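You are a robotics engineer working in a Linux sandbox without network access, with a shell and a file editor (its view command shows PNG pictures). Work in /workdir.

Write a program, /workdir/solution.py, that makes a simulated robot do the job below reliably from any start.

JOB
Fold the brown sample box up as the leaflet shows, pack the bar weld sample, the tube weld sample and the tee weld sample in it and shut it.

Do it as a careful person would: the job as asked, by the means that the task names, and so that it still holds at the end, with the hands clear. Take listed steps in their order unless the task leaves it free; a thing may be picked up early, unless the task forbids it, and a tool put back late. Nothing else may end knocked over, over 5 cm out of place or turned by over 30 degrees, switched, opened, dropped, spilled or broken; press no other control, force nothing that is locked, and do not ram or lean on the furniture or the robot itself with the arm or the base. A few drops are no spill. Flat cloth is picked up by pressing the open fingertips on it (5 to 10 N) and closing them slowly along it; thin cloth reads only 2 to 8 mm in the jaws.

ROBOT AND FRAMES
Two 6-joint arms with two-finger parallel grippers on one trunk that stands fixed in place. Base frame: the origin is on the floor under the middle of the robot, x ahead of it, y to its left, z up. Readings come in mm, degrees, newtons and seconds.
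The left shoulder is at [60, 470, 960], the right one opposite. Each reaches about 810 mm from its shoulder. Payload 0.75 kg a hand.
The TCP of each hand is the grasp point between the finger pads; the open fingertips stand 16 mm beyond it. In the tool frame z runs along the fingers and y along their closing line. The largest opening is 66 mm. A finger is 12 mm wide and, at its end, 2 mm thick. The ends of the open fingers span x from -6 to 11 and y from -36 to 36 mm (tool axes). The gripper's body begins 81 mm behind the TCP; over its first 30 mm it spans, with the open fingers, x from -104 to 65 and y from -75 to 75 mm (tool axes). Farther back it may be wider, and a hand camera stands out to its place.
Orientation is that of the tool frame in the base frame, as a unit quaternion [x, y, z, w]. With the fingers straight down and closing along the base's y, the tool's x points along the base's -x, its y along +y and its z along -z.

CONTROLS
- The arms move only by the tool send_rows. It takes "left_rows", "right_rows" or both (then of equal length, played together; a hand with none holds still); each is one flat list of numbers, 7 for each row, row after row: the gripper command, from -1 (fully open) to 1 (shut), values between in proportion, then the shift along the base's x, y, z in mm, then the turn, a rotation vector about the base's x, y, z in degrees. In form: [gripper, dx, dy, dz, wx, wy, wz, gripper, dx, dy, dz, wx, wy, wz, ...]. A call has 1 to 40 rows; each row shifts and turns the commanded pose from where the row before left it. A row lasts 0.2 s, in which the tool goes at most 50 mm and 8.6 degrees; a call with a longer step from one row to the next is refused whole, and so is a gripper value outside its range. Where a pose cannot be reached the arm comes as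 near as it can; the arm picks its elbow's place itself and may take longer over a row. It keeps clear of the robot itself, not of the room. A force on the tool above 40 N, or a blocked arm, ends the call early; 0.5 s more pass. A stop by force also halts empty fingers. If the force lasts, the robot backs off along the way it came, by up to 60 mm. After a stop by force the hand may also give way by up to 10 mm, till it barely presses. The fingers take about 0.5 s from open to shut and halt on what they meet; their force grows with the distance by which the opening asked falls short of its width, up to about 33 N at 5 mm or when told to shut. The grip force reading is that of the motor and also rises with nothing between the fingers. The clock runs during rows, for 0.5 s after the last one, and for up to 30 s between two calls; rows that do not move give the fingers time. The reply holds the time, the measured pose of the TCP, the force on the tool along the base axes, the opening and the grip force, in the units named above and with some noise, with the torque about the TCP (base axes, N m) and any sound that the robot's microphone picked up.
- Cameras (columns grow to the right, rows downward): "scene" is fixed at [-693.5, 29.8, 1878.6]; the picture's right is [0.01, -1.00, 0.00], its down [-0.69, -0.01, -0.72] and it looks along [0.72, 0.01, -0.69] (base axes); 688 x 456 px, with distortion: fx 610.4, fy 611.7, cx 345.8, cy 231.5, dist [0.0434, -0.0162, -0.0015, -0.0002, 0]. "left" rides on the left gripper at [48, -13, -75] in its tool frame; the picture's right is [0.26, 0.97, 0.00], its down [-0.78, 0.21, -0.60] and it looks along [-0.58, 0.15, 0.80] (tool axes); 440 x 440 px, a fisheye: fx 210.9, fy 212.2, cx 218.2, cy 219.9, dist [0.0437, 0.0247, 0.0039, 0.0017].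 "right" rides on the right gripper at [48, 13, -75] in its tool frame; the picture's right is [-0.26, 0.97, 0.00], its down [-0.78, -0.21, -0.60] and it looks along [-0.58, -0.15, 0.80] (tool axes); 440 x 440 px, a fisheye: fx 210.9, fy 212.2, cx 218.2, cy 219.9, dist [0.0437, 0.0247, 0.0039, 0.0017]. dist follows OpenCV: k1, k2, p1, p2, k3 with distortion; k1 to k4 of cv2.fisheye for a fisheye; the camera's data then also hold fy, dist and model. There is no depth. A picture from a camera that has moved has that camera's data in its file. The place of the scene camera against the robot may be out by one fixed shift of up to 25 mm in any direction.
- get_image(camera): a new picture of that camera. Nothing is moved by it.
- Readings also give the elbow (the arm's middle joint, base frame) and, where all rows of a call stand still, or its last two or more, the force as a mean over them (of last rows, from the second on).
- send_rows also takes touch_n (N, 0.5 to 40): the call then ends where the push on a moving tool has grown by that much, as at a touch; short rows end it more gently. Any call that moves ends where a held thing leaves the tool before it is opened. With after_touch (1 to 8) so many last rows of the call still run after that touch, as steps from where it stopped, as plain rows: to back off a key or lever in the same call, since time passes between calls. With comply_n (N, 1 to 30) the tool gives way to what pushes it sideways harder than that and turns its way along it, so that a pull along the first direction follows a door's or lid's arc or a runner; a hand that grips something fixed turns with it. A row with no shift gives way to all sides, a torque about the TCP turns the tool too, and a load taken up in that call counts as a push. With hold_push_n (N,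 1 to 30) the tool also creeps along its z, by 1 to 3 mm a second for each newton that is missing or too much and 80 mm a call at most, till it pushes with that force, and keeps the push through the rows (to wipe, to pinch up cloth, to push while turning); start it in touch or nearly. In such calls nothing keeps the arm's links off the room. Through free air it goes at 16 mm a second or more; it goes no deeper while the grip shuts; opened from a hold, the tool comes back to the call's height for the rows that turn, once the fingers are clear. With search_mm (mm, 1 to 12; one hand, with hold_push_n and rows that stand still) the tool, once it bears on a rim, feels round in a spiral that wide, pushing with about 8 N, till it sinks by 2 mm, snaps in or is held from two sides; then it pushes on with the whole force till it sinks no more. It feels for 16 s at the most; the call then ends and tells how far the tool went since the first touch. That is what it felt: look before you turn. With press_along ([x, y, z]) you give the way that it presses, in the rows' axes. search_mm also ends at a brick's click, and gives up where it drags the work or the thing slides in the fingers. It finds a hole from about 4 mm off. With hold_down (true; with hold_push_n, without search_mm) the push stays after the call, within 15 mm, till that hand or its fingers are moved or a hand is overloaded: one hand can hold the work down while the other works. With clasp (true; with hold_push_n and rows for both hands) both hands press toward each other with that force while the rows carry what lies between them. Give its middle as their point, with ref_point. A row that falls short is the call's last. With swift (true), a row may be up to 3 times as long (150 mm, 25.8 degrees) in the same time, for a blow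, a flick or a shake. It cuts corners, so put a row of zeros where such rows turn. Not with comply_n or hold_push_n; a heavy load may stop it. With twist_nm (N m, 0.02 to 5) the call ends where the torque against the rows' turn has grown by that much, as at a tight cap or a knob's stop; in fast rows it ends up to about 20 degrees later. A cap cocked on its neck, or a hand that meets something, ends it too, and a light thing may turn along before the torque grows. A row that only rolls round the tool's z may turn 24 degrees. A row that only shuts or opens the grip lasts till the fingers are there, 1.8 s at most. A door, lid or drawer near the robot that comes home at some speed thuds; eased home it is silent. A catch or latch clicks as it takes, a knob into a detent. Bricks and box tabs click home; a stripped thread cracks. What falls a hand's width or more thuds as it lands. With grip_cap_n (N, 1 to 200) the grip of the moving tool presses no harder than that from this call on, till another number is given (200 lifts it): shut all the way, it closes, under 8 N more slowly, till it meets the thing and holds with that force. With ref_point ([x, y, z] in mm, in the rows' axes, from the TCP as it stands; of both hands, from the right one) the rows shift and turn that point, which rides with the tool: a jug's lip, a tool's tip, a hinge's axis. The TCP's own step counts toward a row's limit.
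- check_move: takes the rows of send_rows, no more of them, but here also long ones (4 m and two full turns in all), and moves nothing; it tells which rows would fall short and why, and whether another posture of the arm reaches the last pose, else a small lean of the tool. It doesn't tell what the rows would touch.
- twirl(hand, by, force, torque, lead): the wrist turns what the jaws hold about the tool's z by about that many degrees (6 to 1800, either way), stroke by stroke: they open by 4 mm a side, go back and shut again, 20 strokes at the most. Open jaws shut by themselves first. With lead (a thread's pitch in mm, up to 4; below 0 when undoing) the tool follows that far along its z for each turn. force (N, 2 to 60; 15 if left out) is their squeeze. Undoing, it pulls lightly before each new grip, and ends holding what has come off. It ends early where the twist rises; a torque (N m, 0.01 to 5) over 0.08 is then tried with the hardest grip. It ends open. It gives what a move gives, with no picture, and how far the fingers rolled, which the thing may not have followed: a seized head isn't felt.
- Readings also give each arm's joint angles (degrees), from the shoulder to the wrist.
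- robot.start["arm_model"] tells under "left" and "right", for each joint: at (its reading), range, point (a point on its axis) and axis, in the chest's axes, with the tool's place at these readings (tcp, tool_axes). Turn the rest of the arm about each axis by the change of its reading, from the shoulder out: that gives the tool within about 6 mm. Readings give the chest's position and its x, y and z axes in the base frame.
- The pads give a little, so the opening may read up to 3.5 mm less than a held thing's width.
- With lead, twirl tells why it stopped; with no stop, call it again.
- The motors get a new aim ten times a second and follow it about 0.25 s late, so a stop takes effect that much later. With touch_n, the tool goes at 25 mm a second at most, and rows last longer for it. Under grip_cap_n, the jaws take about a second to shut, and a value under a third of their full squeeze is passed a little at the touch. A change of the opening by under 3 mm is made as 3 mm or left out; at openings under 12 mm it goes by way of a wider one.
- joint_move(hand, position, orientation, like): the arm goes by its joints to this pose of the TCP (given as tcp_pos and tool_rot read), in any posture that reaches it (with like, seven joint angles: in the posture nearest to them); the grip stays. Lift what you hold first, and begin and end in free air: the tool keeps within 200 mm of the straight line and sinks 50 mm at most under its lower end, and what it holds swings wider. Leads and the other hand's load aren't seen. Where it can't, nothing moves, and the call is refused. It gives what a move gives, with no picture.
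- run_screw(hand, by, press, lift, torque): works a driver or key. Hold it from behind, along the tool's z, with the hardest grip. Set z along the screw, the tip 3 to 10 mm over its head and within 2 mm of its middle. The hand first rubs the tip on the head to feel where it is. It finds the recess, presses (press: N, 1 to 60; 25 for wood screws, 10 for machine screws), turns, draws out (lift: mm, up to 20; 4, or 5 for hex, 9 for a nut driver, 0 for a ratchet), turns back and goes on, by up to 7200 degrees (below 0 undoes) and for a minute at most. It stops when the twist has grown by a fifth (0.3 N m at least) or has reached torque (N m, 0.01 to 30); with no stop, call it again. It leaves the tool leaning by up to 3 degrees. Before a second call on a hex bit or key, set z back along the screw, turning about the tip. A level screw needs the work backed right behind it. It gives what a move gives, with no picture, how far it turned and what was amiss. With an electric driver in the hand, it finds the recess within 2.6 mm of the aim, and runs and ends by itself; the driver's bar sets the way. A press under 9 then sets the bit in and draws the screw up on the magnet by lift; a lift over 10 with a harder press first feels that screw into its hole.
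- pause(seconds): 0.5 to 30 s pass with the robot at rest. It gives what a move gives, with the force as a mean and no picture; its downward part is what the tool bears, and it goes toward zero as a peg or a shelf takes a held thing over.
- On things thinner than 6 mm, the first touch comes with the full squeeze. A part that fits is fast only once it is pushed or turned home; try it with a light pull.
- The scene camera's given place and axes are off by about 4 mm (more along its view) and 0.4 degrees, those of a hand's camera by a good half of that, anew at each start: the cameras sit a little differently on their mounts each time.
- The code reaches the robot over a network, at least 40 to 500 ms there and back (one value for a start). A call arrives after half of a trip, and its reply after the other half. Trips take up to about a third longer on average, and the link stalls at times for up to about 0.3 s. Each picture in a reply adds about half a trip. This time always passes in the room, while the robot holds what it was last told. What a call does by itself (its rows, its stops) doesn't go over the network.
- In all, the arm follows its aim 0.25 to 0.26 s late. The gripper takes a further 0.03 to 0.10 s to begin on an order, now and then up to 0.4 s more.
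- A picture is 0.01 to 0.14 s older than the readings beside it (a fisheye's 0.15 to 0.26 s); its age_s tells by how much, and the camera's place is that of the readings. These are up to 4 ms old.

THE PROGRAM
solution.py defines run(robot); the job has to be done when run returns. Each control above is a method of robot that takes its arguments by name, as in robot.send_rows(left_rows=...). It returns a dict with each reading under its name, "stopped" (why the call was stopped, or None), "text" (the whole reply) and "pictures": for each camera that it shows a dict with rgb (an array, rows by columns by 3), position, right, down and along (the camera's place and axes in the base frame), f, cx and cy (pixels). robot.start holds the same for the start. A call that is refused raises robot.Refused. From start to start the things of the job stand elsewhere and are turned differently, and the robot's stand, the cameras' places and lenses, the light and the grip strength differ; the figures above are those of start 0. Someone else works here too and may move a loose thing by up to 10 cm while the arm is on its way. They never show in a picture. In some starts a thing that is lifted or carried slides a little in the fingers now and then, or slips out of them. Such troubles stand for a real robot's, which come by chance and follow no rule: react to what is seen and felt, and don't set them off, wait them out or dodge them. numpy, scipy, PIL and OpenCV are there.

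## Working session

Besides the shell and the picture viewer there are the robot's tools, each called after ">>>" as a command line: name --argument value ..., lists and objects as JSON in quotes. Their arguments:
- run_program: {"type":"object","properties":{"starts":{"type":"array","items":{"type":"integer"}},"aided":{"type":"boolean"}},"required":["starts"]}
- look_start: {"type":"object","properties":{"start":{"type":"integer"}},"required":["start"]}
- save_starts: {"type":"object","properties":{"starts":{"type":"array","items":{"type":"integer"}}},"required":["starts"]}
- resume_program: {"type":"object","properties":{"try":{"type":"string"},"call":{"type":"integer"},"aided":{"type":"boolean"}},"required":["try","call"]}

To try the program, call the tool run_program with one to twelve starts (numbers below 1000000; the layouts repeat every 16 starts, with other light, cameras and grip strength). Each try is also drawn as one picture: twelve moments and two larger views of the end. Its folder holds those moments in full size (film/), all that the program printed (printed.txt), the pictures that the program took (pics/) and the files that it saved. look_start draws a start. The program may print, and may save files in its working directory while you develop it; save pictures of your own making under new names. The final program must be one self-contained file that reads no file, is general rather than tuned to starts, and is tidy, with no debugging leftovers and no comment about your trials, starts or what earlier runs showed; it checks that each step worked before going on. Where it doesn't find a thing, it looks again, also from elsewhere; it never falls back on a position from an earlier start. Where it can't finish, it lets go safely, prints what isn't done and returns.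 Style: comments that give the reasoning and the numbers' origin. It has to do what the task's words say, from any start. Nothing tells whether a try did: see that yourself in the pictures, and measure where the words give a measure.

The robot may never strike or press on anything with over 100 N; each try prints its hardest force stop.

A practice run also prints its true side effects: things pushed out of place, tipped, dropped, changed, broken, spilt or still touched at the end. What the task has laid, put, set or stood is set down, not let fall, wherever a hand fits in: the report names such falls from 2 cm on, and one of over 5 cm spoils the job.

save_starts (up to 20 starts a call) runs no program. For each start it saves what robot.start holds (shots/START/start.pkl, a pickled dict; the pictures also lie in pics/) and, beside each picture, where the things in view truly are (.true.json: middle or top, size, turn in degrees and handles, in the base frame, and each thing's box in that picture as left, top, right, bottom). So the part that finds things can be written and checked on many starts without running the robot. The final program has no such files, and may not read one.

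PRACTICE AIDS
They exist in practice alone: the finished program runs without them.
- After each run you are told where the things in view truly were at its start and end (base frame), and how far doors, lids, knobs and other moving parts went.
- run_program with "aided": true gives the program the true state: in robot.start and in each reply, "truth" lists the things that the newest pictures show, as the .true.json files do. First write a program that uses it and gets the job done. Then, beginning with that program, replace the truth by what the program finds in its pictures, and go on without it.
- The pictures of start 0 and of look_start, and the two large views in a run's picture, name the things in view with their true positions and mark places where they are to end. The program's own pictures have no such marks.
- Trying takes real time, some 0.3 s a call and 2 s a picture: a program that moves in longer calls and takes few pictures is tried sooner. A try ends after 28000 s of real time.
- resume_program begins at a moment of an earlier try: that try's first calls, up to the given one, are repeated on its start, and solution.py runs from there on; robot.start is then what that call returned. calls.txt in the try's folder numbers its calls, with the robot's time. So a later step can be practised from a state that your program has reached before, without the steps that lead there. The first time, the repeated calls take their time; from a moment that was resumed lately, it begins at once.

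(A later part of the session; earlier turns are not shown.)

```bash
cd /workdir; sed -n 1,139p src/7_steps.py; sed -n 212,330p src/7_steps.py
```

```text
# ------------------------------------------------------------- hands on card

FLOOR_X, FLOOR_Y = PANEL["floor"].outline[0]


def across(u, z, lean=0, gap=0, finger=0, push=(0, 0), opening=None):
    """A pose with the jaws across a crease: u inward from it, z up, the body leaning inward.

    (u, z) is the inner fingertip's place for finger 1, the outer one's for -1
    and else their middle, with the tips gap apart; opening is what the jaws
    are told, where that differs.
    """
    tool = tool_axes(vec(0, -sin(lean), -cos(lean)), vec(0, -cos(lean), sin(lean)))
    return Pose(vec(0, u, z) + tool[:, 1] * finger * gap / 2, tool,
                gap if opening is None else opening, vec(0, *push))


def backed(pose, distance):
    return lifted(pose, -pose.tool[:, 2] * distance)


def crease_frame(name, along=0):
    """Origin and heading of the frame of across() for a crease that lies on the bench."""
    panel = PANEL[name]
    heading = atan2(panel.outward[0], -panel.outward[1])
    return panel.hinge * (1, 1, 0) + turn(Z, heading) @ X * along, heading


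def on_panel(radius, angle, outside=0, hinge=(0, CARD / 2)):
    """(u, z) of a point on a panel folded up by an angle, or some mm outside it."""
    return hinge + radius * vec(-cos(angle), sin(angle)) - outside * vec(sin(angle), cos(angle))


class Hand:
    """An arm at work in the frame of a way."""

    def __init__(self, job, way):
        self.job, self.way, self.arm = job, way, job.arms[way.side]

    def world(self, pose, place=None):
        x, y, yaw = self.job.tracker.place() if place is None else place
        return moved(self.way.in_box(pose), vec(x, y, self.job.tracker.height() + self.arm.rise), turn(Z, yaw))

    def play(self, *poses, **options):
        self.arm.play(*map(self.world, poses), **options)

    def come(self, hover, pose, check=True):
        """Go to a pose by way of another, from which the box is looked at once more."""
        self.job.travel(self.arm, self.world(hover), rest=2 * check)
        if check:
            self.job.confirm(self.arm)
        self.play(pose, pace=18)
        self.arm.trim()

    def feel_height(self):
        """The hand is pressed down on the flat card, so what it is off its aim is an error in height."""
        self.arm.rise = np.clip(self.arm.rise + self.arm.error()[2], -4, 4)

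    def follow(self):
        """The hand has taken the box along to where it now is; move the frame there too."""
        self.job.tracker.mean[ORIGIN][:2] += self.arm.error()[:2]

    def take_along(self, places, poses, pace=25):
        """Play poses that take the box through some places."""
        tracker = self.job.tracker
        tracker.may_have_moved()
        stations = [(tracker.place(), self.arm.aimed()), *zip(places, poses)]
        try:
            self.arm.play(*poses, pace=pace, rest=1)
        finally:  # even if the move is cut short, the box has come as far as the hand
            now = self.arm.aimed()
            tracker.mean[PLACE], _ = min(stations, key=lambda station: (
                norm(station[1].tip - now.tip) + norm(rotation_vector(station[1].tool @ now.tool.T))))

    def grip(self, pose, what):
        self.play(pose._replace(gap=0), least=3)
        self.check_grip(what)

    def check_grip(self, what):
        # Card reads about 2 mm between the pads, empty jaws 0.
        if not 0.8 < self.arm.opening() < 7:
            raise Setback(f"the jaws did not get the {what}")

    def let_go(self, gap, distance):
        pose = self.arm.aimed()._replace(gap=gap, push=NO_FORCE)
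        self.arm.play(pose, least=3, cap=FULL_GRIP)
        self.arm.play(backed(pose, distance))

    def hold_down(self, pose, force):
        self.come(lifted(pose, 70 * Z), lifted(pose, 8 * Z))
        self.play(pose._replace(push=-force * Z), least=3)


def wall_grip(angle):
    return across(*on_panel(24, angle), max(angle, 60) - 90, 26)


def box_grips(angles):
    """Ways to move the box, and whether they can turn it: by a side wall once one stands."""
    walls = [name for name in ("left side", "right side") if angles[name] > 45]
    if walls:
        return [way for name in walls for along in (-45, 0, 45)
                for way in ways([wall_grip(angles[name])], *crease_frame(name, along))], True
    return [way for y in (0, 205) for heading in (0, 90)
            for way in ways([across(0, CARD, gap=OPEN)], vec(0, y, 0), heading)], False


def carry(hand, path):
    pose = hand.way.keys[0]
    hand.come(backed(pose, 55), pose)
    hand.grip(pose, "side wall")
    hand.take_along(path, [hand.world(pose._replace(gap=0), place) for place in path])
    hand.let_go(20, 55)


def drag(hand, path):
    """Slide the flat blank under the open fingertips; pads hold on card better than the bench does."""
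    pose, press = hand.way.keys[0], 5  # as the arm sets off, its friction adds up to 25 N to the reading
    hand.come(lifted(pose, 80 * Z), lifted(pose, 4 * Z))
    hand.play(pose._replace(push=-10 * Z), least=3)
    hand.feel_height()
    hand.play(pose._replace(push=-press * Z), least=2)
    poses = [hand.world(pose, place) for place in path]
    tips = [hand.arm.aimed().tip] + [p.tip for p in poses]
    pushes = [press * (0.35 * unit(after - before) - Z) for before, after in zip(tips, tips[1:])]
    hand.take_along(path, [p._replace(push=push) for p, push in zip(poses, pushes)], pace=11)
    hand.arm.play(lifted(poses[-1], 3 * Z), least=2)
    hand.arm.play(lifted(poses[-1], 60 * Z))


# ---------------------------------------------------------- hands on samples

TIP_HEIGHT = 7       # above the tee's flange, and well down the flat bar's side
SPREAD = 54          # 9 mm to spare on each side of the widest sample
LIFT, LOAD = 95, 45  # a carried sample, which reaches 45 mm from the fingertips, clears the walls
SHARED_ZONE = vec(400, 50)  # the middle of where both hands can work on the box


def set_down(arm, pose):
    arm.play(lifted(pose, 14 * Z), pace=15)
    arm.trim()
    check_load(arm)
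    arm.play(pose._replace(push=-2 * Z), pace=5, rest=1)
    free = pose._replace(gap=max(arm.opening() + 11, 16))
    arm.play(free, least=3)
    arm.play(lifted(free, 75 * Z))


@contextmanager
def carrying(job, arm, pose):
    """Hold a sample; after a setback it is put back, for letting go would drop it."""
    held = take_up(job, arm, pose)
    try:
        yield
    except Setback:
        if arm.opening() > 1.5 and arm.gap == 0:
            job.travel(arm, lifted(held, LIFT * Z), load=LOAD)
            set_down(arm, held)
        raise


def way_aside(job, sample, swept):
    """The arm, grasp and pose to set down that best put a sample out of a cloud's way, or None."""
    bench, cloud, size = job.bench, job.tracker.shape().cloud(), sample.length / 2
    spots = bench_grid(25, job.tracker.height() + TIP_HEIGHT, 0, (PLATFORM_EDGE, -600), (800, 700)).reshape(-1, 3)
    found = [grasp for grasp in grasps(job, sample)
             if cloud_room(hand_balls(*grasp[3][:3]), HAND_RADII, cloud) > 0]
    best, plan = -np.inf, None
    with bench.without([sample]):
        room = np.min([bench.room(spots[:, None], size), cloud_room(spots[:, None], size + 25, cloud),
                       bench.support(spots) - size], 0)
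        spots = spots[(room > 15) & (cloud_room(spots[:, None], size, swept) > 15)]
        merit = (cloud_room(spots[:, None], size, swept).clip(max=100) - norm(spots[:, :2] - sample.centre) / 8
                 + norm(spots[:, :2] - SHARED_ZONE).clip(max=400) / 2)
        for cost, side, _, pose in {grasp[1]: grasp for grasp in found[::-1]}.values():
            for tool in turn(Z, np.arange(0, 360, 30)) @ pose.tool:
                balls = hand_balls(spots, tool, SPREAD)
                margin = np.min([path_margin(inverse(side, spots[:, None] + np.outer((0, LIFT), Z), tool)),
                                 bench.room(balls, HAND_RADII), cloud_room(balls, HAND_RADII, cloud)], 0)
                total = np.where(margin > 25, merit - cost, -np.inf)
                if total.max(initial=-np.inf) > best:
                    best, plan = total.max(), (job.arms[side], pose, Pose(spots[total.argmax()], tool, 0))
    return plan


def set_aside(job, sample, swept):
    plan = way_aside(job, sample, swept)
    if plan:
        sample = inspect(job, *plan[:2])
        plan = way_aside(job, sample, swept)
    if not plan:
        slide_sample(job, sample, swept)
        return
    arm, pose, spot = plan
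    job.make_room(arm.side)
    with carrying(job, arm, pose):
        job.travel(arm, lifted(spot, LIFT * Z), load=LOAD)
        set_down(arm, spot)
    heading = atan2(spot.tool[1, 1], spot.tool[0, 1]) + 90
    job.bench.set_samples(job.bench.samples + [sample._replace(centre=spot.tip[:2], heading=heading)])


def slide_sample(job, sample, swept):
    """Draw a sample along under the fingertips, to within easy reach and out of a cloud's way."""
    bench, height = job.bench, job.tracker.height()
    shifts = np.array([turn(Z, bearing) @ X * length for bearing in range(0, 360, 15) for length in (70, 110, 150, 190)])
    paths = np.r_[sample.centre, height + SAMPLE_HEIGHT / 2] + np.linspace(0, 1, 8)[:, None] * shifts[:, None]
    spots, size, cloud = paths[..., None, :], sample.length / 2, job.tracker.shape().cloud()
    with bench.without([sample]):
        room = np.min([bench.room(spots, size), cloud_room(spots, size, cloud), bench.support(paths) - size], 0)
        ends = paths[:, -1]
        reach = np.min([norm((ends - SHOULDER[side])[:, :2]) for side in SIDES], 0)
        # Within 580 mm of a shoulder the hand can take a sample whichever way it lies.
        merit = (cloud_room(spots[:, -1], size, swept).clip(max=70) + 2 * room[:, -1].clip(max=35)
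                 - (reach - 580).clip(0) - norm(shifts) / 8
                 + 10 * (room.min(1) - room[:, 0].clip(max=10)).clip(max=0))
        path = paths[merit.argmax()]
        trials = list(itertools.product(range(0, 360, 20), range(-50, 51, 10)))
        tools = np.array([turn(Z, yaw) @ turn(Y, pitch) @ tool_axes(-Z, Y) for yaw, pitch in trials])
        balls = hand_balls(path[:, None] + SAMPLE_HEIGHT / 2 * Z, tools, 0)
        clear = np.minimum(bench.room(balls, HAND_RADII), cloud_room(balls, HAND_RADII, cloud)).min(0) + 10
    margins = {side: np.minimum(joint_margin(inverse(side, path[:, None], tools)).min(0), clear) for side in SIDES}
    side = max(SIDES, key=lambda side: margins[side].max())
    if margins[side].max() < -10:
        raise OutOfReach()
    # Among the easy ways, the one with the camera on the upper side sees the sample best.
    arm, tool = job.arms[side], tools[(margins[side].clip(max=30) + 5 * tools[:, 2, 0]).argmax()]
    sample = inspect(job, arm, Pose(path[0], tool))
    start = Pose(np.r_[sample.centre, height + SAMPLE_HEIGHT + 12], tool, 0)
    job.travel(arm, lifted(start, 40 * Z))
    arm.play(start)
    arm.trim()
    # Aimed at the tee's flange, the springy arm presses harder on the taller samples.
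    start = start._replace(tip=np.r_[sample.centre, height + 6], push=-4 * Z)
    end = start._replace(tip=np.r_[path[-1, :2], height + 6], push=3 * unit(path[-1] - path[0]) - 4 * Z)
    arm.play(start, pace=8, rest=1)
    arm.play(end, pace=12, rest=1)
    arm.play(lifted(end, 60 * Z), pace=12)
    bench.set_samples([other._replace(centre=end.tip[:2]) if other is sample else other for other in bench.samples])
    job.travel(arm, backed(end._replace(gap=OPEN), 200), rest=2)
    bench.spot_samples(job.picture(arm))


# ---------------------------------------------------------------- the steps

def spring_back(peak):
    """The angle that a crease keeps after some seconds at a peak angle, as measured."""
    return 0.66 * peak - 8.4


class Step:
    """A part of the job.  The job calls act() and check() until done() or out of patience."""

    patience = 6

    def __init__(self, job, title, *creases):
        self.job, self.title, self.creases, self.tries = job, title, creases, 0
```

```bash
cd /workdir; sed -n 330,889p src/7_steps.py
```

```text
        self.job, self.title, self.creases, self.tries = job, title, creases, 0

    def angle(self, name):
        return self.job.tracker.angles()[name]

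    def check(self):
        self.job.look()

    def close(self):
        """Called once the step has been seen to be done."""


class Raise(Step):
    """Lift a panel that lies on the bench, with one hand.

    The inner fingertip pins the card just inside the crease, the outer one
    closes on the panel's edge, and the hand rolls about the inner tip.
    """

    patience = 10
    # On a flat panel the pinning tip slides if the squeeze is much over half the press.
    # Pushing inward, by less than the bench's friction holds, takes load off it.
    SQUEEZE, INWARD = 10, 0.33

    def __init__(self, job, name, span, goal, spots):
        super().__init__(job, f"fold up the {name}", name)
        self.name, self.span, self.goal = name, span, goal
        # The outer tip is to be on the bench and the inner one, with most of the load, on the card.
        self.level = -atan2(0.8 * CARD, span + 12)
        keys = [self.pin(4, lean, span + 4, up=up) for lean, up in ((-3, 90), (-3, 0), (25, 0), (48, 0))]
        self.pinching = alone(way for along in spots for way in ways(keys, *crease_frame(name, along)))

    def pin(self, u, lean, gap, opening=None, press=0, up=0):
        return across(u, CARD + up + 2 * max(0, sin(lean)), lean, gap, 1, (self.INWARD * press, -press), opening)

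    def approach(self, hand, pose):
        hand.come(lifted(pose, 90 * Z), pose)

    def pinch(self, top):
        hand, = self.job.arrange(self.pinching)
        arm, start = hand.arm, self.angle(self.name)
        flat, span = start < 6, self.span * cos(start) + CARD * sin(start)
        wide, least_gap = min(OPEN, span + 12), span - 14

        def both_down(u, push=(0, 0), opening=None, up=0):
            return across(u, CARD / 2 + up, self.level, wide, 0, push, opening)

        self.approach(hand, both_down(-span / 2, up=5))
        self.job.tracker.expect(nudged=[name for name in HINGES if self.name in lineage(name) and WIDTH[name] > 10])
        hand.play(both_down(-span / 2, (0, -12)), least=3)
        hand.feel_height()
        # The outer tip tends to stay put on the bench, so closing draws the hand outward.
        middle = -span / 2 - 2.5
        hand.play(both_down(-span / 2, (0, -18)), both_down(middle, (18 * self.INWARD, -18), span - 8),
                  least=3, cap=self.SQUEEZE if flat else 14)
        hand.follow()
        pivot, closed, lean = middle + (arm.opening() + PAD_GIVE) / 2, arm.opening(), self.level

        def roll(last, press):
            gap, first = arm.opening() + PAD_GIVE, -arm.push[2]
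            hand.play(*(self.pin(pivot, lean + (last - lean) * t, gap, least_gap, first + (press - first) * t)
                        for t in steps((last - lean) / 5.5)))
            return last

        if flat and closed < span - 5:
            self.level += 0.9  # the inner tip was not down on the card
        else:
            lean = roll(20, 18)
            if flat and arm.opening() < span - 9:
                self.level += -0.8 if closed > span + 3 else 0.6  # a tip has slipped: the outer one, or the inner
            else:
                lean = roll(top, 12)
                self.job.tracker.expect({self.name: spring_back(min(90, start + top + 4))})
                self.job.link.wait(4)
        # A leaning tip that is pressed into the crease sticks there; unloaded and set upright it comes free.
        hand.play(self.pin(pivot, lean, arm.opening() + PAD_GIVE, least_gap, 2), least=2)
        hand.play(self.pin(pivot, lean, min(OPEN, arm.opening() + 12), up=1), least=3, cap=FULL_GRIP)
        upright = self.pin(pivot, min(lean, 6), OPEN)
        hand.play(upright._replace(push=-4 * Z), backed(upright, 8), backed(upright, 80))


class Fold(Raise):
    """Fold a panel until it stays about upright: raise it, take it by its faces and overbend it."""

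    DEPTH = 14     # of the grip; the rest of the panel must clear the jaws when bent over
    STEEPEST = 42  # lean at which the hand's body still clears the far wall
    HALF = 98      # a peak that leaves a side steep enough to turn the box by

    def __init__(self, job, name, goal=80, peak=148, dwell=5, width=None, spots=(0, -25, 25)):
        super().__init__(job, name, WIDTH[name], goal, spots)
        self.width, self.peak, self.dwell, self.bends = width or WIDTH[name], peak, dwell, 0
        self.graspable = 17  # from this angle on the outer finger fits under the edge
        self.bending, self.half_bending = (self.ways_to_bend(top, spots) for top in (peak, self.HALF))

    def ways_to_bend(self, peak, spots):
        keys = [backed(self.entry(20), 45), self.entry(20)]
        keys += [self.held(angle) for angle in np.linspace(85, min(peak, 90 + self.STEEPEST), 3)]
        return alone(way for along in spots for way in ways(keys, *crease_frame(self.name, along)))

    def entry(self, angle):
        first = max(angle, 60)
        u, z = on_panel(-self.DEPTH, first, (angle - first) / 20, on_panel(self.width, angle))
        return across(u, max(z, 7.5), first - 90, 26)

    def held(self, angle):
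        # Past the steepest lean the panel turns on between the jaws and pries them apart.
        askew = max(0, angle - 90 - self.STEEPEST)
        # Pressing down keeps the box from sliding away under the crease's spring.
        return across(*on_panel(self.width - self.DEPTH, angle, -self.DEPTH * sin(askew) / 2), angle - 90 - askew,
                      push=(0, -np.interp(angle, (70, 110, 150), (0, 9, 11))))

    def done(self):
        return self.angle(self.name) >= self.goal - (8 if self.bends >= 3 else 0)

    def needs(self):
        return [self.pinching, self.bending][int(self.angle(self.name) >= self.graspable):]

    def act(self):
        if self.angle(self.name) < self.graspable:
            self.pinch(48)
            return
        try:
            self.overbend(self.peak + 5 * bool(self.bends), self.bending)
        except OutOfReach:
            if box_grips(self.job.tracker.angles())[1]:
                raise
            self.overbend(self.HALF, self.half_bending)

    def overbend(self, peak, need):
        hand, = self.job.arrange(need)
        start, last = self.angle(self.name), min(peak, 90 + self.STEEPEST)
        entry, first = self.entry(start), max(start, 60)
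        hand.come(backed(entry, 45), entry)
        self.job.tracker.expect({self.name: start})
        self.graspable = min(start + 10, 55)  # should this grip miss, raise the panel further first
        hand.play(entry._replace(gap=0), least=3)
        hand.play(self.held(first), least=1 + (first - start) / 10)
        hand.check_grip(self.name)
        self.bends += peak >= self.peak
        hand.play(*(self.held(first + (last - first) * t) for t in steps(10)))
        if peak > last:
            hand.play(*(self.held(last + (peak - last) * t) for t in steps(5)), cap=8)
        self.job.link.wait(self.dwell)
        hand.play(*(self.held(angle)._replace(push=NO_FORCE)
                    for angle in np.linspace(peak, spring_back(peak), 11)[1:]))
        hand.check_grip(self.name)
        self.job.tracker.assume({self.name: spring_back(peak) - 3}, 5)
        # A side's ears meet the bench while it is bent over, and stay splayed by this much.
        self.job.tracker.assume({panel.name: -8 * (peak > 130) for panel in PANELS if panel.parent == self.name}, 1.5)
        hand.let_go(20, 45)


class RaiseFront(Raise):
    """Raise the front wall till a finger fits under it, pinching it by the inner wall's foot."""

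    # The outer tip must not slip up the inner wall, which would only fold over.
    SQUEEZE, INWARD = 14, 0.15

    def __init__(self, job):
        super().__init__(job, "front wall", WIDTH["front wall"] + WIDTH["wall top"] + CARD / 2, 19, [0])

    def done(self):
        return self.angle(self.name) >= self.goal

    def needs(self):
        return [self.pinching]

    def approach(self, hand, pose):
        # The inner wall's top edge overhangs its foot, so the hand comes down farther out.
        super().approach(hand, lifted(pose, -14 * Y))
        hand.play(pose, least=3)
        hand.arm.trim()

    def act(self):
        self.pinch(48 - max(0, self.angle(self.name)) / 2)


class TurnEar(Step):
    """Turn an ear in by its top edge, while the other hand holds the box down."""

    PEAK = 148

    def __init__(self, job, side, end):
        self.wall, self.name = f"{side} side", f"{side} {end} ear"
        self.sign = vec(1 if side == "right" else -1, 1 if end == "back" else -1, 1)
        self.corner = vec(FLOOR_X, abs(PANEL[self.name].hinge[1]), CARD / 2) * self.sign
        super().__init__(job, f"turn in the {self.name}", self.name)
        keys = [backed(self.pose(85, -10, 26), 50)] + [self.pose(85, angle) for angle in (-10, 40, 95, self.PEAK)]
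        holds = [way for x, y, heading in ((-62, -162, 0), (62, -162, 0), (0, 245, 180))
                 for swing, lean in ((0, 0), (0, -42), (-55, -42), (55, -42))
                 for way in ways([across(0, CARD, lean)], vec(x, y, 0), heading + swing)]
        self.need = together(ways(keys), holds)

    def pose(self, wall, angle, gap=0):
        up, out = vec(self.sign[0] * cos(wall), 0, sin(wall)), Y * self.sign[1]
        swing = turn(up * self.sign.prod(), angle)
        return Pose(self.corner + 25 * up + swing @ out * 36, swing @ tool_axes(-up, np.cross(up, out)), gap)

    def done(self):
        return self.angle(self.name) >= 70

    def needs(self):
        return [self.need]

    def act(self):
        hand, holder = self.job.arrange(self.need)
        holder.hold_down(holder.way.keys[0], 18)
        wall, start = self.angle(self.wall), self.angle(self.name)
        entry = self.pose(wall, start, 30)
        hand.come(backed(entry, 50), entry)
        self.job.tracker.expect({self.name: start})
        hand.grip(entry, self.name)
        hand.play(*(self.pose(wall, start + (self.PEAK - start) * t) for t in steps((self.PEAK - start) / 6)))
        self.job.link.wait(4)
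        hand.play(*(self.pose(wall, angle) for angle in np.linspace(self.PEAK, 88, 11)[1:]))
        hand.check_grip(self.name)
        self.job.tracker.assume({self.name: spring_back(self.PEAK) - 4}, 3)
        hand.let_go(16, 50)
        holder.play(lifted(holder.way.keys[0], 70 * Z))


class Latch(Step):
    """Roll the inner wall over the ears and press its tabs into the slots.

    The pusher stands the front wall up with its lower finger and lays the
    inner wall over with the upper one.  The other hand, which has held the box
    till then, pinches both walls together.  The narrow wall top folds last and
    only under some 30 N from above; then the tabs drop in as the pinch eases.
    """

    LEAN = -65  # lays the lower finger's sloping back level
    LATCHED = {"front wall": 89, "wall top": 86, "inner wall": 94}
    SPRUNG = {"front wall": 52, "wall top": 30, "inner wall": 87}
    HOLD = across(96, CARD, 24)
    OVER = across(13, 66, 0, 50)
    PINCH = across(6.5, 14.6, 6, push=(0, -4))

    def __init__(self, job):
        super().__init__(job, "roll the inner wall over and latch it", "front wall")
        pushing = [backed(self.before(25), 50), self.before(25), self.pushing(-3, 28, 29), self.top(53)]
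        self.need = [option for sign in (1, -1) for option in together(
            ways(pushing, *crease_frame("front wall", -50 * sign)),
            ways([self.hold(sign), self.OVER, self.PINCH], *crease_frame("front wall", 62 * sign)))]

    def hold(self, sign):
        return lifted(self.HOLD, -42 * sign * X)

    def pushing(self, u, z, gap=OPEN, push=(0, 0)):
        return across(u, z, self.LEAN, gap, -1, push)

    def under(self, angle, outside, push=(0, 0)):
        """At the front wall's outer face; a low wall is taken farther out, lest the floor lift."""
        u, z = on_panel(np.interp(angle, (30, 90), (42, 27.5)), angle, outside)
        return self.pushing(u, max(z, 9), push=push)

    def before(self, angle):
        return lifted(self.under(angle, 9), -30 * Y)

    @staticmethod
    def top(z, force=0):
        return across(22, z, -60, push=(force / 4, -force))

    def done(self):
        return self.angle("front wall") > 78 and self.angle("wall top") + self.angle("inner wall") > 160

    def close(self):
        self.job.tracker.lock(self.LATCHED | {f"{side} {part}": 89.5 for side in SIDES for part in ("side", "front ear")})

    def needs(self):
        return [self.need]

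    def act(self):
        pusher, pincher = self.job.arrange(self.need)
        hold, start = self.hold(np.sign(pincher.way.origin[0])), self.angle("front wall")
        pincher.hold_down(hold, 20)
        pusher.come(backed(self.before(start), 50), self.before(start), check=False)
        self.job.tracker.expect(self.LATCHED, self.SPRUNG, {name: self.angle(name) for name in self.SPRUNG},
                                nudged=("left side", "right side"))
        pusher.play(self.under(start, 9), pace=10)
        pusher.play(*(self.under(angle, 4, (3, 0)) for angle in start + (90 - start) * steps(10)), rest=2)
        pusher.play(self.pushing(-3, 28, 29, (3, -2)), least=6)
        pusher.play(self.pushing(-3, 28, 29, (2, -14)), least=3, rest=2)

        pincher.play(lifted(hold, 70 * Z), self.OVER)
        pincher.arm.trim()
        pincher.play(across(13, 22, 0, 31), across(8, 16.5, 3, 21, push=(0, -6)), pace=4, least=5)
        pincher.play(self.PINCH, least=4)
        pusher.play(self.pushing(-3, 26, 29, (3, -14)), least=3, rest=4)
        if not 7 < pincher.arm.opening() < 17:
            raise Setback("the walls did not come together")

        clear = self.pushing(-6, 30, 44)
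        pusher.play(clear, least=3)
        pusher.play(backed(clear, 30), backed(self.top(68), 45))
        pusher.play(self.top(66), pace=15)
        pusher.arm.trim(1.5)
        clicks = self.job.link.clicks
        self.press_home(pusher, pincher, clicks)
        pusher.play(self.top(62), backed(self.top(75), 50))
        pincher.let_go(34, 65)
        if self.job.link.clicks >= clicks + 2:  # one for each tab
            self.job.tracker.assume(self.LATCHED, 2)

    def press_home(self, pusher, pincher, clicks):
        pusher.play(self.top(56), least=2)
        # A light pinch that is pushed down slides on the front wall and drags the inner one along.
        for squeeze, drag_down in ((8, 10), (12, 16), (15, 21)):
            pinch = self.PINCH._replace(push=-drag_down * Z)
            pincher.play(pinch, least=3, cap=squeeze)
            for force in (15, 25, 30, 33):
                if force > -pusher.arm.push[2] and pusher.arm.force() < 33:  # the robot stops at 40 N
                    pusher.play(self.top(53, force), least=3, firm=True, rest=1)
            self.job.link.wait(6)
            pincher.play(pinch._replace(gap=16), least=3, rest=2, cap=FULL_GRIP)
            if self.job.link.clicks > clicks:
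                break


class BendBack(Step):
    """Crease the back wall by tipping the finished tray over it, the lid lying on the bench.

    The hand takes the front wall where an ear fills it; a side wall would swivel between the pads.
    """

    PEAK = 88

    def __init__(self, job):
        super().__init__(job, "fold up the back wall", "back wall")
        swept = Shape(dict.fromkeys(HINGES, 0) | {"back wall": 20}).cloud()[FACE_POINTS[:, 1] > FLOOR_Y]
        grips = [Pose(vec(x, 3.5 - 2 * FLOOR_Y, 21), turn(Y, pitch) @ tool_axes(-Z, Y), 32)
                 for pitch in (0, -25, 25) for x in (-48, 48)]
        self.need = alone(way for grip in grips for way in ways(
            [backed(grip, 60), grip] + [self.tipped(grip, self.PEAK * t) for t in steps(3)], FLOOR_Y * Y, cloud=swept))

    @staticmethod
    def tipped(grip, angle):
        return moved(lifted(grip, -CARD / 2 * Z), CARD / 2 * Z, turn(-X, angle))._replace(gap=0)

    def done(self):
        return self.angle("back wall") > 25

    def needs(self):
        return [self.need]

    def act(self):
        hand, = self.job.arrange(self.need)
        grip = hand.way.keys[1]
        hand.come(hand.way.keys[0], grip)
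        hand.play(self.tipped(grip, 0), least=3)
        if not 5 < hand.arm.opening() < 14:  # three layers of card
            raise Setback("the jaws did not get the front wall")
        self.job.tracker.expect({"back wall": 35}, {"back wall": 10}, nudged=["lid"])
        hand.play(*(self.tipped(grip, self.PEAK * t) for t in steps(20)))
        self.job.link.wait(5)
        hand.play(*(self.tipped(grip, self.PEAK * (1 - t)) for t in steps(20)))
        hand.let_go(26, 60)


class Shut(Step):
    """Push the lid over from behind while the other hand holds the box down by its front wall.

    The outer finger does the pushing; near the end the inner one draws the flap
    in, so that it passes behind the front wall.  The wings follow their slope.
    """

    patience = 4
    # What may come of a try.  An open lid comes first, so that the hands keep clear of it.
    OUTCOMES = [{"back wall": wall, "lid": lid, "flap": flap} for wall, lid, flap in (
        (50, 54, 70), (42, 20, 66), (40, 50, 20), (88, 70, 20), (87, 92, 87))]

    def __init__(self, job):
        super().__init__(job, "shut the lid", "back wall", "lid", "flap")
        self.wall_slope = self.lid_slope = 35  # their angles to the bench before the push
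        self.seen_shut = False
        keys = [backed(self.pose(35, outside=12), 70)] + [self.pose(angle) for angle in (35, 75, 100, 135, 152)]
        keys += [self.tucking(169, 38), self.pose(180, lean=-10, radius=120)]
        self.need = [option for sign in (1, -1) for option in together(
            ways(keys, *crease_frame("back wall", -35 * sign)),
            ways([backed(self.holding(72), 45), self.holding(51)], *crease_frame("front wall", -50 * sign)))]
        self.pressing = alone(way for heading in range(0, 360, 90) for way in ways(
            [across(0, 150, 20), across(0, 52, 20, push=(0, -12))], -40 * Y, heading))

    @staticmethod
    def holding(z, force=0):
        # The fingers lie on the wall's top, which is 10 mm wide, and leave the flap's way behind it free.
        return across(4, z, -68, push=(0, -force))

    def pose(self, angle, gap=OPEN, lean=None, radius=128, outside=CARD / 2, press=0):
        """The push on the lid when it is at an angle to the bench; the back wall rises first.

        At the usual radius the inner finger passes the flap's edge with 10 mm to spare.
        """
        if lean is None:
            # In the end the jaws slant by only 24 degrees to the lid, so that in closing the
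            # inner tip meets the flap's face.  From 35 on they would squeeze it edge to edge.
            lean = np.interp(angle, (35, 75, 100, 152), (-36, -15, 0, -4))
        hinge = on_panel(WIDTH["back wall"], min(90, self.wall_slope + max(0, angle - self.lid_slope)))
        # A finger that leans over the lid meets its far edge before its tip does.
        outside += max(0, (WIDTH["lid"] - radius) * sin(90 + lean - angle))
        return across(*on_panel(radius, angle, outside, hinge), lean, gap, -1, (0, -press))

    def tucking(self, angle, gap):
        # The flap's spring takes some 4 N, under which the lid gives 4 mm till its wings bear on the ears.
        return self.pose(angle, gap, angle - 143, 106)._replace(push=-4 * Y)

    def done(self):
        return self.seen_shut

    def needs(self):
        return [self.need]

    def act(self):
        job, bend = self.job, max(0, self.angle("lid"))
        self.wall_slope = self.angle("back wall")
        self.lid_slope = self.wall_slope + bend
        if bend <= 30:
            self.swing_and_tuck(*job.arrange(self.need))
        elif self.lid_slope < 135:  # the lid would bend before the back wall is up
            raise GiveUp("the lid has sprung open, and its wings would now jam on the ears")
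        elif self.lid_slope < 166:  # the lid covers the walls by which the box could be moved
            self.swing_and_tuck(*job.hands_for(self.need))
        else:
            self.press_down(*job.hands_for(self.pressing))
        job.link.wait(8)  # a lid that is not held by its flap springs open meanwhile

    def press_down(self, hand):
        above, press = hand.way.keys
        hand.come(above, lifted(press, 45 * Z), check=False)
        self.job.tracker.expect(*self.OUTCOMES)
        hand.play(press, pace=4, rest=8)
        hand.play(above)

    def swing_and_tuck(self, hand, holder):
        first = min(self.lid_slope, 150)
        entry = self.pose(first, outside=12)
        holder.come(backed(self.holding(72), 45), self.holding(62), check=False)
        holder.play(self.holding(51, 10), least=4, firm=True)
        hand.come(backed(entry, 70), entry, check=False)
        self.job.tracker.expect(*self.OUTCOMES)
        hand.play(*(self.pose(first + (152 - first) * t) for t in steps((152 - first) / 4.5)))
        # The flap's edge comes level with the wall's top at 165 degrees.  An opening of 38 mm
        # holds it 15 mm behind the wall; should it land on top all the same, the hand stays high.
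        for gap in (38, 32, 26):
            if gap < 38:
                hand.play(self.tucking(154, hand.arm.gap), self.pose(152), pace=6)
            hand.play(self.tucking(154, gap), pace=3, least=6, rest=1)
            hand.play(self.tucking(162, gap), self.tucking(169, gap), pace=4, rest=2)
            if hand.arm.error()[2] < 5:
                break
        if hand.arm.error()[2] > 12:
            raise Setback("the flap does not pass behind the front wall")
        hand.play(self.pose(171, 50, 14, 110), self.pose(173, 60, 0, 110), pace=4, least=4)
        press = self.pose(180, lean=-10, radius=120, press=12)
        hand.play(press, pace=3, rest=3)
        # The press on the lid holds the box, should the holder's fingertips have caught in the wall's top.
        holder.play(self.holding(51), lifted(self.holding(52), -16 * Y), backed(self.holding(72), 70), least=4)
        hand.play(lifted(press, 10 * Z), lifted(press, 80 * Z), least=3)
        self.job.park(holder.arm)

    def check(self):
        """Judge the lid from a slanting view; from straight above, its angle does not show."""
        tracker = self.job.tracker
        for afresh in (False, True, True, True):
            view = self.job.look(afresh)
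            if unit(view.eye - tracker.mean[ORIGIN])[2] < cos(35):
                break
        shut = Shape(tracker.angles() | self.OUTCOMES[-1], tracker.mean[ORIGIN], tracker.mean[YAW])
        # A lid that is 8 degrees ajar adds a twenty-fifth to the box's picture, a flap left outside more.
        self.seen_shut = view.stray_card(shut) < 0.03 and self.angle("back wall") + self.angle("lid") > 168


class Pack(Step):
    """Set the samples down side by side in the tray, their long sides along its sides."""

    COUNT = 3
    SLOTS = (0, -48, 48)  # leave a finger's room beside the widest sample, 36 mm
    patience = 14

    def __init__(self, job):
        super().__init__(job, "pack the three weld samples")
        self.packed = []  # where they lie along the tray's x
        self.vain_searches = 0

    def done(self):
        return len(self.packed) >= self.COUNT

    def options(self, side, pitch, grasp):
        """Ways to set down a sample taken at a pitch; up to 15 degrees of that it can right itself."""
        angles, found = self.job.tracker.angles() | Latch.LATCHED, []
        cloud = Shape(angles | {"back wall": max(angles["back wall"], 30)}).cloud()
        balls = hand_balls(grasp.tip + np.outer((0, LIFT), Z), grasp.tool, grasp.gap)
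        berth = Berth(balls.reshape(-1, 3), np.tile(HAND_RADII, 2), cloud, side)
        free = sorted(self.SLOTS, key=lambda x: -min([abs(x - other) for other in self.packed] + [40]))
        for x, heading, less in itertools.product(free[:self.COUNT - len(self.packed)], (90, -90), (0, 15)):
            lean = np.sign(pitch) * max(0, abs(pitch) - less)
            pose = Pose(vec(0, 0, CARD + TIP_HEIGHT), turn(Y, lean) @ tool_axes(-Z, Y), 34)
            way = Way(side, 1, [pose, lifted(pose, LIFT * Z)], x * X, heading)
            if abs(lean) <= 30 and cloud_room(way.balls, way.radii, cloud) > -8:
                found.append((way, berth))
        return found

    def choices(self, sample, sides=SIDES):
        """For each hand and pitch that will do, the best grasp and the options to set down."""
        best = {}
        for grasp in grasps(self.job, sample):
            if grasp[1] in sides:
                best.setdefault(grasp[1:3], grasp)
        least = min((grasp[0] for grasp in best.values()), default=0)
        return [(grasp, self.options(*grasp[1:])) for grasp in best.values() if grasp[0] < least + 20]

    def need(self, sample):
        return [option for _, options in self.choices(sample) for option in options]

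    def needs(self):
        return [need for need in map(self.need, self.job.bench.samples) if need]

    def plan(self, sample, sides=SIDES):
        """The grasp and the way to set down that do best together, where the box now lies."""
        pairs = [(grasp[0] - min(margin, 20), grasp, option[0])
                 for grasp, options in self.choices(sample, sides) if options
                 for margin, option in zip(self.job.margins(options), options) if margin >= self.job.caution - 3]
        if not pairs:
            raise Setback("no hand can bring the sample to the tray")
        _, (_, side, _, pose), way = min(pairs, key=lambda pair: pair[0])
        return self.job.arms[side], pose, way

    def act(self):
        job = self.job
        if not job.bench.samples:
            job.search(1)
            self.count_in_tray()
            self.vain_searches = 0 if job.bench.samples or self.done() else self.vain_searches + 1
            if self.vain_searches == 3:
                raise GiveUp("a sample is not to be found")
            return
        sample = max(job.bench.samples, key=lambda s: max(job.margins(self.need(s)), default=-999))
        try:
            job.arrange(self.need(sample), park=False)
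        except OutOfReach:
            slide_sample(job, job.bench.sample_near(sample.centre, 130), job.tracker.shape().cloud())
            return
        arm, pose, _ = self.plan(job.bench.sample_near(sample.centre, 130))
        _, pose, way = self.plan(inspect(job, arm, pose), [arm.side])
        self.fetch(arm, pose, Hand(job, way))

    def fetch(self, arm, pose, hand):
        setting, above = (key._replace(gap=0) for key in hand.way.keys)
        with carrying(self.job, arm, pose):
            self.job.travel(arm, hand.world(above), rest=2, load=LOAD)
            check_load(arm)
            self.job.confirm(arm)
            set_down(arm, hand.world(setting))
        self.packed.append(hand.way.origin[0])
        self.job.tracker.may_have_moved()

    def count_in_tray(self):
        """Note samples that have come to lie in the tray otherwise than by being set there."""
        for x in self.job.samples_in_tray():
            if all(abs(x - other) > 18 for other in self.packed):
                self.packed.append(x)
```

```bash
cd /workdir; ./s 070_start79 | cut -c1-220 | head -70; grep -n "samples\|Sample" runs/070_start79/trace.txt | cut -c1-260 | head -40
```

```text
== 070_start79
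survey 40 @436,19,22 e5,-3,-1 ls=0(-0) h741.8 [40]ls m >0 >21 [65]ls m >21 >85 [90]rs m >0 >24 [115]rs >85 [130]lbe >85 [148]rbe >86 [167]lfe m >-8 >85 [196]rfe m >-7 >85 [226]iw >19 [240]iw >83 [255]fw >19 [270]Latch m 
588:# ! 473 To pack the three weld samples: the sample is not in the jaws; looking again.
609:# ! 490 To pack the three weld samples: the sample is not in the jaws; looking again.
623:# ! 500 To pack the three weld samples: the sample is not where it was seen; looking again.
676:# ! 542 To pack the three weld samples: the sample is not where it was seen; looking again.
```

```bash
cd /workdir; cat dv.py | head -120
```

```text
"""Development harness: logs against the truth, saves states for resume. Not part of the final program."""
import os; os.environ['OMP_NUM_THREADS']=os.environ['OPENBLAS_NUM_THREADS']='1'
import pickle,glob,traceback,time,sys,numpy as np,cv2
cv2.setNumThreads(1)
import sol; from sol import *
OUT=open('out.txt','w'); TR=open('trace.txt','w')
def say(*a): print(*a,file=OUT,flush=True); print('#',*a,file=TR,flush=True)
NAME=lambda n:n.replace('brown sample box ','').replace('brown sample ','').replace('lid wing','wing').replace('lid flap','flap')
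AB=lambda n:''.join(w[0] for w in n.split()) if ' ' in n else n
f0=lambda v:','.join(f'{x:.0f}' for x in v); f1=lambda v:','.join(f'{x:.1f}' for x in v)
class Proxy:
    def __init__(s,r): s.r=r; s.start=r.start; s.Refused=r.Refused; s.n=0; s.T={}; s.shown={}; s.job=None; s.time=0; s.note(r.start); s.pics=[]; s.servo=[]
    def note(s,r):
        s.time=r.get('time',s.time)
        for t in r.get('truth') or []: s.T[NAME(t['name'])]=t
    def true(s): return {n:t['now'] for n,t in s.T.items() if 'now' in t}
    def place(s): b=s.T['box']; return vec(*b['centre'][:2],b['yaw'])
    def diff(s):
        if 'box' not in s.T: return ''
        v={AB(n):round(a) for n,a in s.true().items()}; b=s.T['box']; v['@']=f0(s.place())+(f"t{b['tilt']}" if b['tilt'] else '')
        v.update({n[:3]:f0([*t['centre'],t['yaw']]) for n,t in s.T.items() if 'weld' in n or n=='leaflet'})
        ch={k:a for k,a in v.items() if (a!=s.shown.get(k) if isinstance(a,str) else abs(a-s.shown.get(k,0))>1)}; s.shown.update(ch)
        return ' '.join(f'{k}={a}' for k,a in ch.items())
    def __getattr__(s,f):
        def call(**kw):
            r=getattr(s.r,f)(**kw); s.n+=1; s.note(r); fr=sys._getframe(1); names=[]
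            while fr and len(names)<2:
                if fr.f_code.co_name not in ('move','send','play','wait','picture','w','call'): names.append(fr.f_code.co_name+(f':{fr.f_lineno}' if not names else ''))
                fr=fr.f_back
            L=f'{s.n} '+names[0]
            if f=='send_rows':
                h='left' if 'left_rows' in kw else 'right'; a=s.job.arms[h]; s.job.link.readings=r; B=turn(Z,s.job.tracker.place()[2])
                L+=f" {h[0]} e{f0((forward(h,a.joints())[0]-a.aimed().tip)@B)} F{f0(vec(*r[h+'_wrist_force'])@B)} g{r[h+'_finger_gap']}"
                s.servo.append((h,a.aim.copy(),inverse(h,a.told[0]+a.told[1]@TIP,a.told[1])+a.offsets,a.joints(),a.push.copy(),a.lead.copy(),a.bias.copy(),names[0],vec(*r[h+'_wrist_force'])))
            if f=='get_image': s.pics.append((s.n,kw['camera'],r['pictures'][kw['camera']],dict(s.T),pickle.dumps(s.job.tracker.__dict__))); L+=f' pic{len(s.pics)-1}'
            ex=[l[:170] for l in r['text'].split('\n') if l.startswith('heard') or 'out of reach' in l]+([r['stopped'][:80]] if r['stopped'] else [])
            print(L,*ex,s.diff(),file=TR,flush=True)
            if ex and not(r['stopped'] and 'left the tool' in r['stopped']): print(' ',s.n,*ex,file=OUT,flush=True)
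            return r
        return call
def wrapm(cls,name,before=None,after=None):
    f=getattr(cls,name)
    def w(self,*a,**k):
        if before: before(self,*a)
        r=f(self,*a,**k)
        if after: after(self,r,*a)
        return r
    setattr(cls,name,w)
KEEP=('tries','bends','graspable','packed','start')
def run(robot):
    P=Proxy(robot); S={}; resumed=robot.start['time']>0.5
    if resumed:
        d=open('/workdir/cfg.txt').read().split(); old={}
        for f in [f for k in d for f in glob.glob(f'/workdir/runs/{k}*/states.pkl')]: old.update({(f,n):v for n,v in pickle.load(open(f,'rb')).items()})
        key=min(old,key=lambda k:abs(old[k]['time']-robot.start['time'])+norm(vec(*old[k]['readings']['left_tcp_pos'])-robot.start['left_tcp_pos'])); st=old[key]; P.start=st['start']; P.n=key[1]; P.T={**st['T'],**P.T}; say('resume',key,st['time'],robot.start['time'])
    job=P.job=Job(P); total=len(job.steps); start=P.start
    def dump():
        pickle.dump(S,open('states.pkl','wb')); pickle.dump(P.servo,open('servo.pkl','wb')); pickle.dump((job.mounts,P.pics),open('pics.pkl','wb'))
    def errs():
        if 'box' not in P.T: return f'@{f0(job.tracker.place())} '+' '.join(f'{AB(n)}={a:.0f}' for n,a in job.tracker.angles().items() if abs(a)>5)
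        e=job.tracker.place()-P.place(); e[2]=wrap(e[2]); e[:2]=e[:2]@turn(Z,P.place()[2])[:2,:2]; A=job.tracker.angles(); st=job.steps[0] if job.steps else None
        mine=[getattr(st,'name','')]+{Latch:['front wall','wall top','inner wall'],BendBack:['back wall'],Shut:['back wall','lid']}.get(type(st),[])
        return f'@{f0(P.place())} e{f0(e)} '+' '.join(f'{AB(n)}={a:.0f}({A[n]-a:+.0f})' for n,a in P.true().items() if n in mine or abs(A[n]-a)>7)
    def save(step):
        if hasattr(sol,'STOP') and sol.STOP(step): raise KeyboardInterrupt
        S[P.n]=dict(time=P.time,T=dict(P.T),start={**start,'pictures':{k:{**v,'rgb':0} for k,v in start['pictures'].items()}},readings={k:v for k,v in job.link.readings.items() if k!='pictures'},tracker=pickle.dumps(job.tracker.__dict__),
            bench=(job.bench.inside.astype('f2'),job.bench.standing.astype('f2'),[tuple(x) for x in job.bench.samples]),arms=pickle.dumps({h:{k:v for k,v in a.__dict__.items() if k!='link'} for h,a in job.arms.items()}),busy=job.busy,left=len(job.steps),
            step={k:(v-1 if k=='tries' else pickle.loads(pickle.dumps(v))) for k,v in step.__dict__.items() if k in KEEP}); dump()
        say(f"[{P.n}] {P.time:.0f}s {AB(getattr(step,'name',type(step).__name__))}#{step.tries}")
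    for cls in (Fold,RaiseFront,TurnEar,Latch,BendBack,Pack,Shut): wrapm(cls,'act',before=save)
    wrapm(Arm,'order',after=lambda s,r,*a:setattr(s,'told',r[1:]))
    wrapm(Job,'look',after=lambda s,r,*a:say('  look',P.n,errs()))
    wrapm(Job,'confirm',after=lambda s,r,*a:print('#  confirm',errs(),file=TR,flush=True))
    wrapm(Tracker,'observe',after=lambda s,r,v,*a:r or say('  unexplained',P.n,a))
    wrapm(Planner,'first_leg',after=lambda s,r,*a:say(f'  move {r[0].side[0]} {f0(job.tracker.place())} > {f0(r[1][-1])}'))
    wrapm(Job,'arrange',after=lambda s,r,need,*a:print('#  hands',[(h.arm.side[0],f0(h.way.origin),int(h.way.flip[0])) for h in r if hasattr(h.way,'origin')],f'{s.margins(need).max():.0f}',file=TR,flush=True))
    def surveyed(s,r):
        say('survey',P.n,errs(),f'h{s.tracker.height():.1f}',f1(s.arms['left'].offsets),f1(s.arms['right'].offsets),[f0([*k.centre,k.heading,k.length,k.width]) for k in s.bench.samples],[n[:3]+f0([*t['centre'][:2],t['yaw']]) for n,t in P.T.items() if 'weld' in n])
    wrapm(Job,'survey',after=surveyed); sol.print=lambda t:(say('!',P.n,t),print(t))
    if resumed:
        job.tracker.__dict__.update(pickle.loads(st['tracker'])); b=job.bench=Bench.__new__(Bench); b.tracker=job.tracker; b.inside,b.standing=(x.astype('f4') for x in st['bench'][:2]); b.set_samples([Sample(*x) for x in st['bench'][2]])
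        for h,d in pickle.loads(st['arms']).items(): job.arms[h].__dict__.update(d)
        job.link.readings=st['readings']; job.busy=st['busy']; job.steps=job.steps[-st['left']:]; job.steps[0].__dict__.update(st['step']); job.survey=lambda:None
    if os.path.exists('/workdir/tweak.py'): exec(open('/workdir/tweak.py').read(),{**vars(sol),'sol':sol,'job':job,'P':P,'say':say})
    try: job.run()
    except KeyboardInterrupt: say('stop')
    except Exception: say(traceback.format_exc()[-900:])
    finally: dump(); say('end',P.n,f'{P.time:.0f}s cpu{time.process_time():.0f}',' '.join(f'{AB(n)}={a:.0f}' for n,a in P.true().items()))
```

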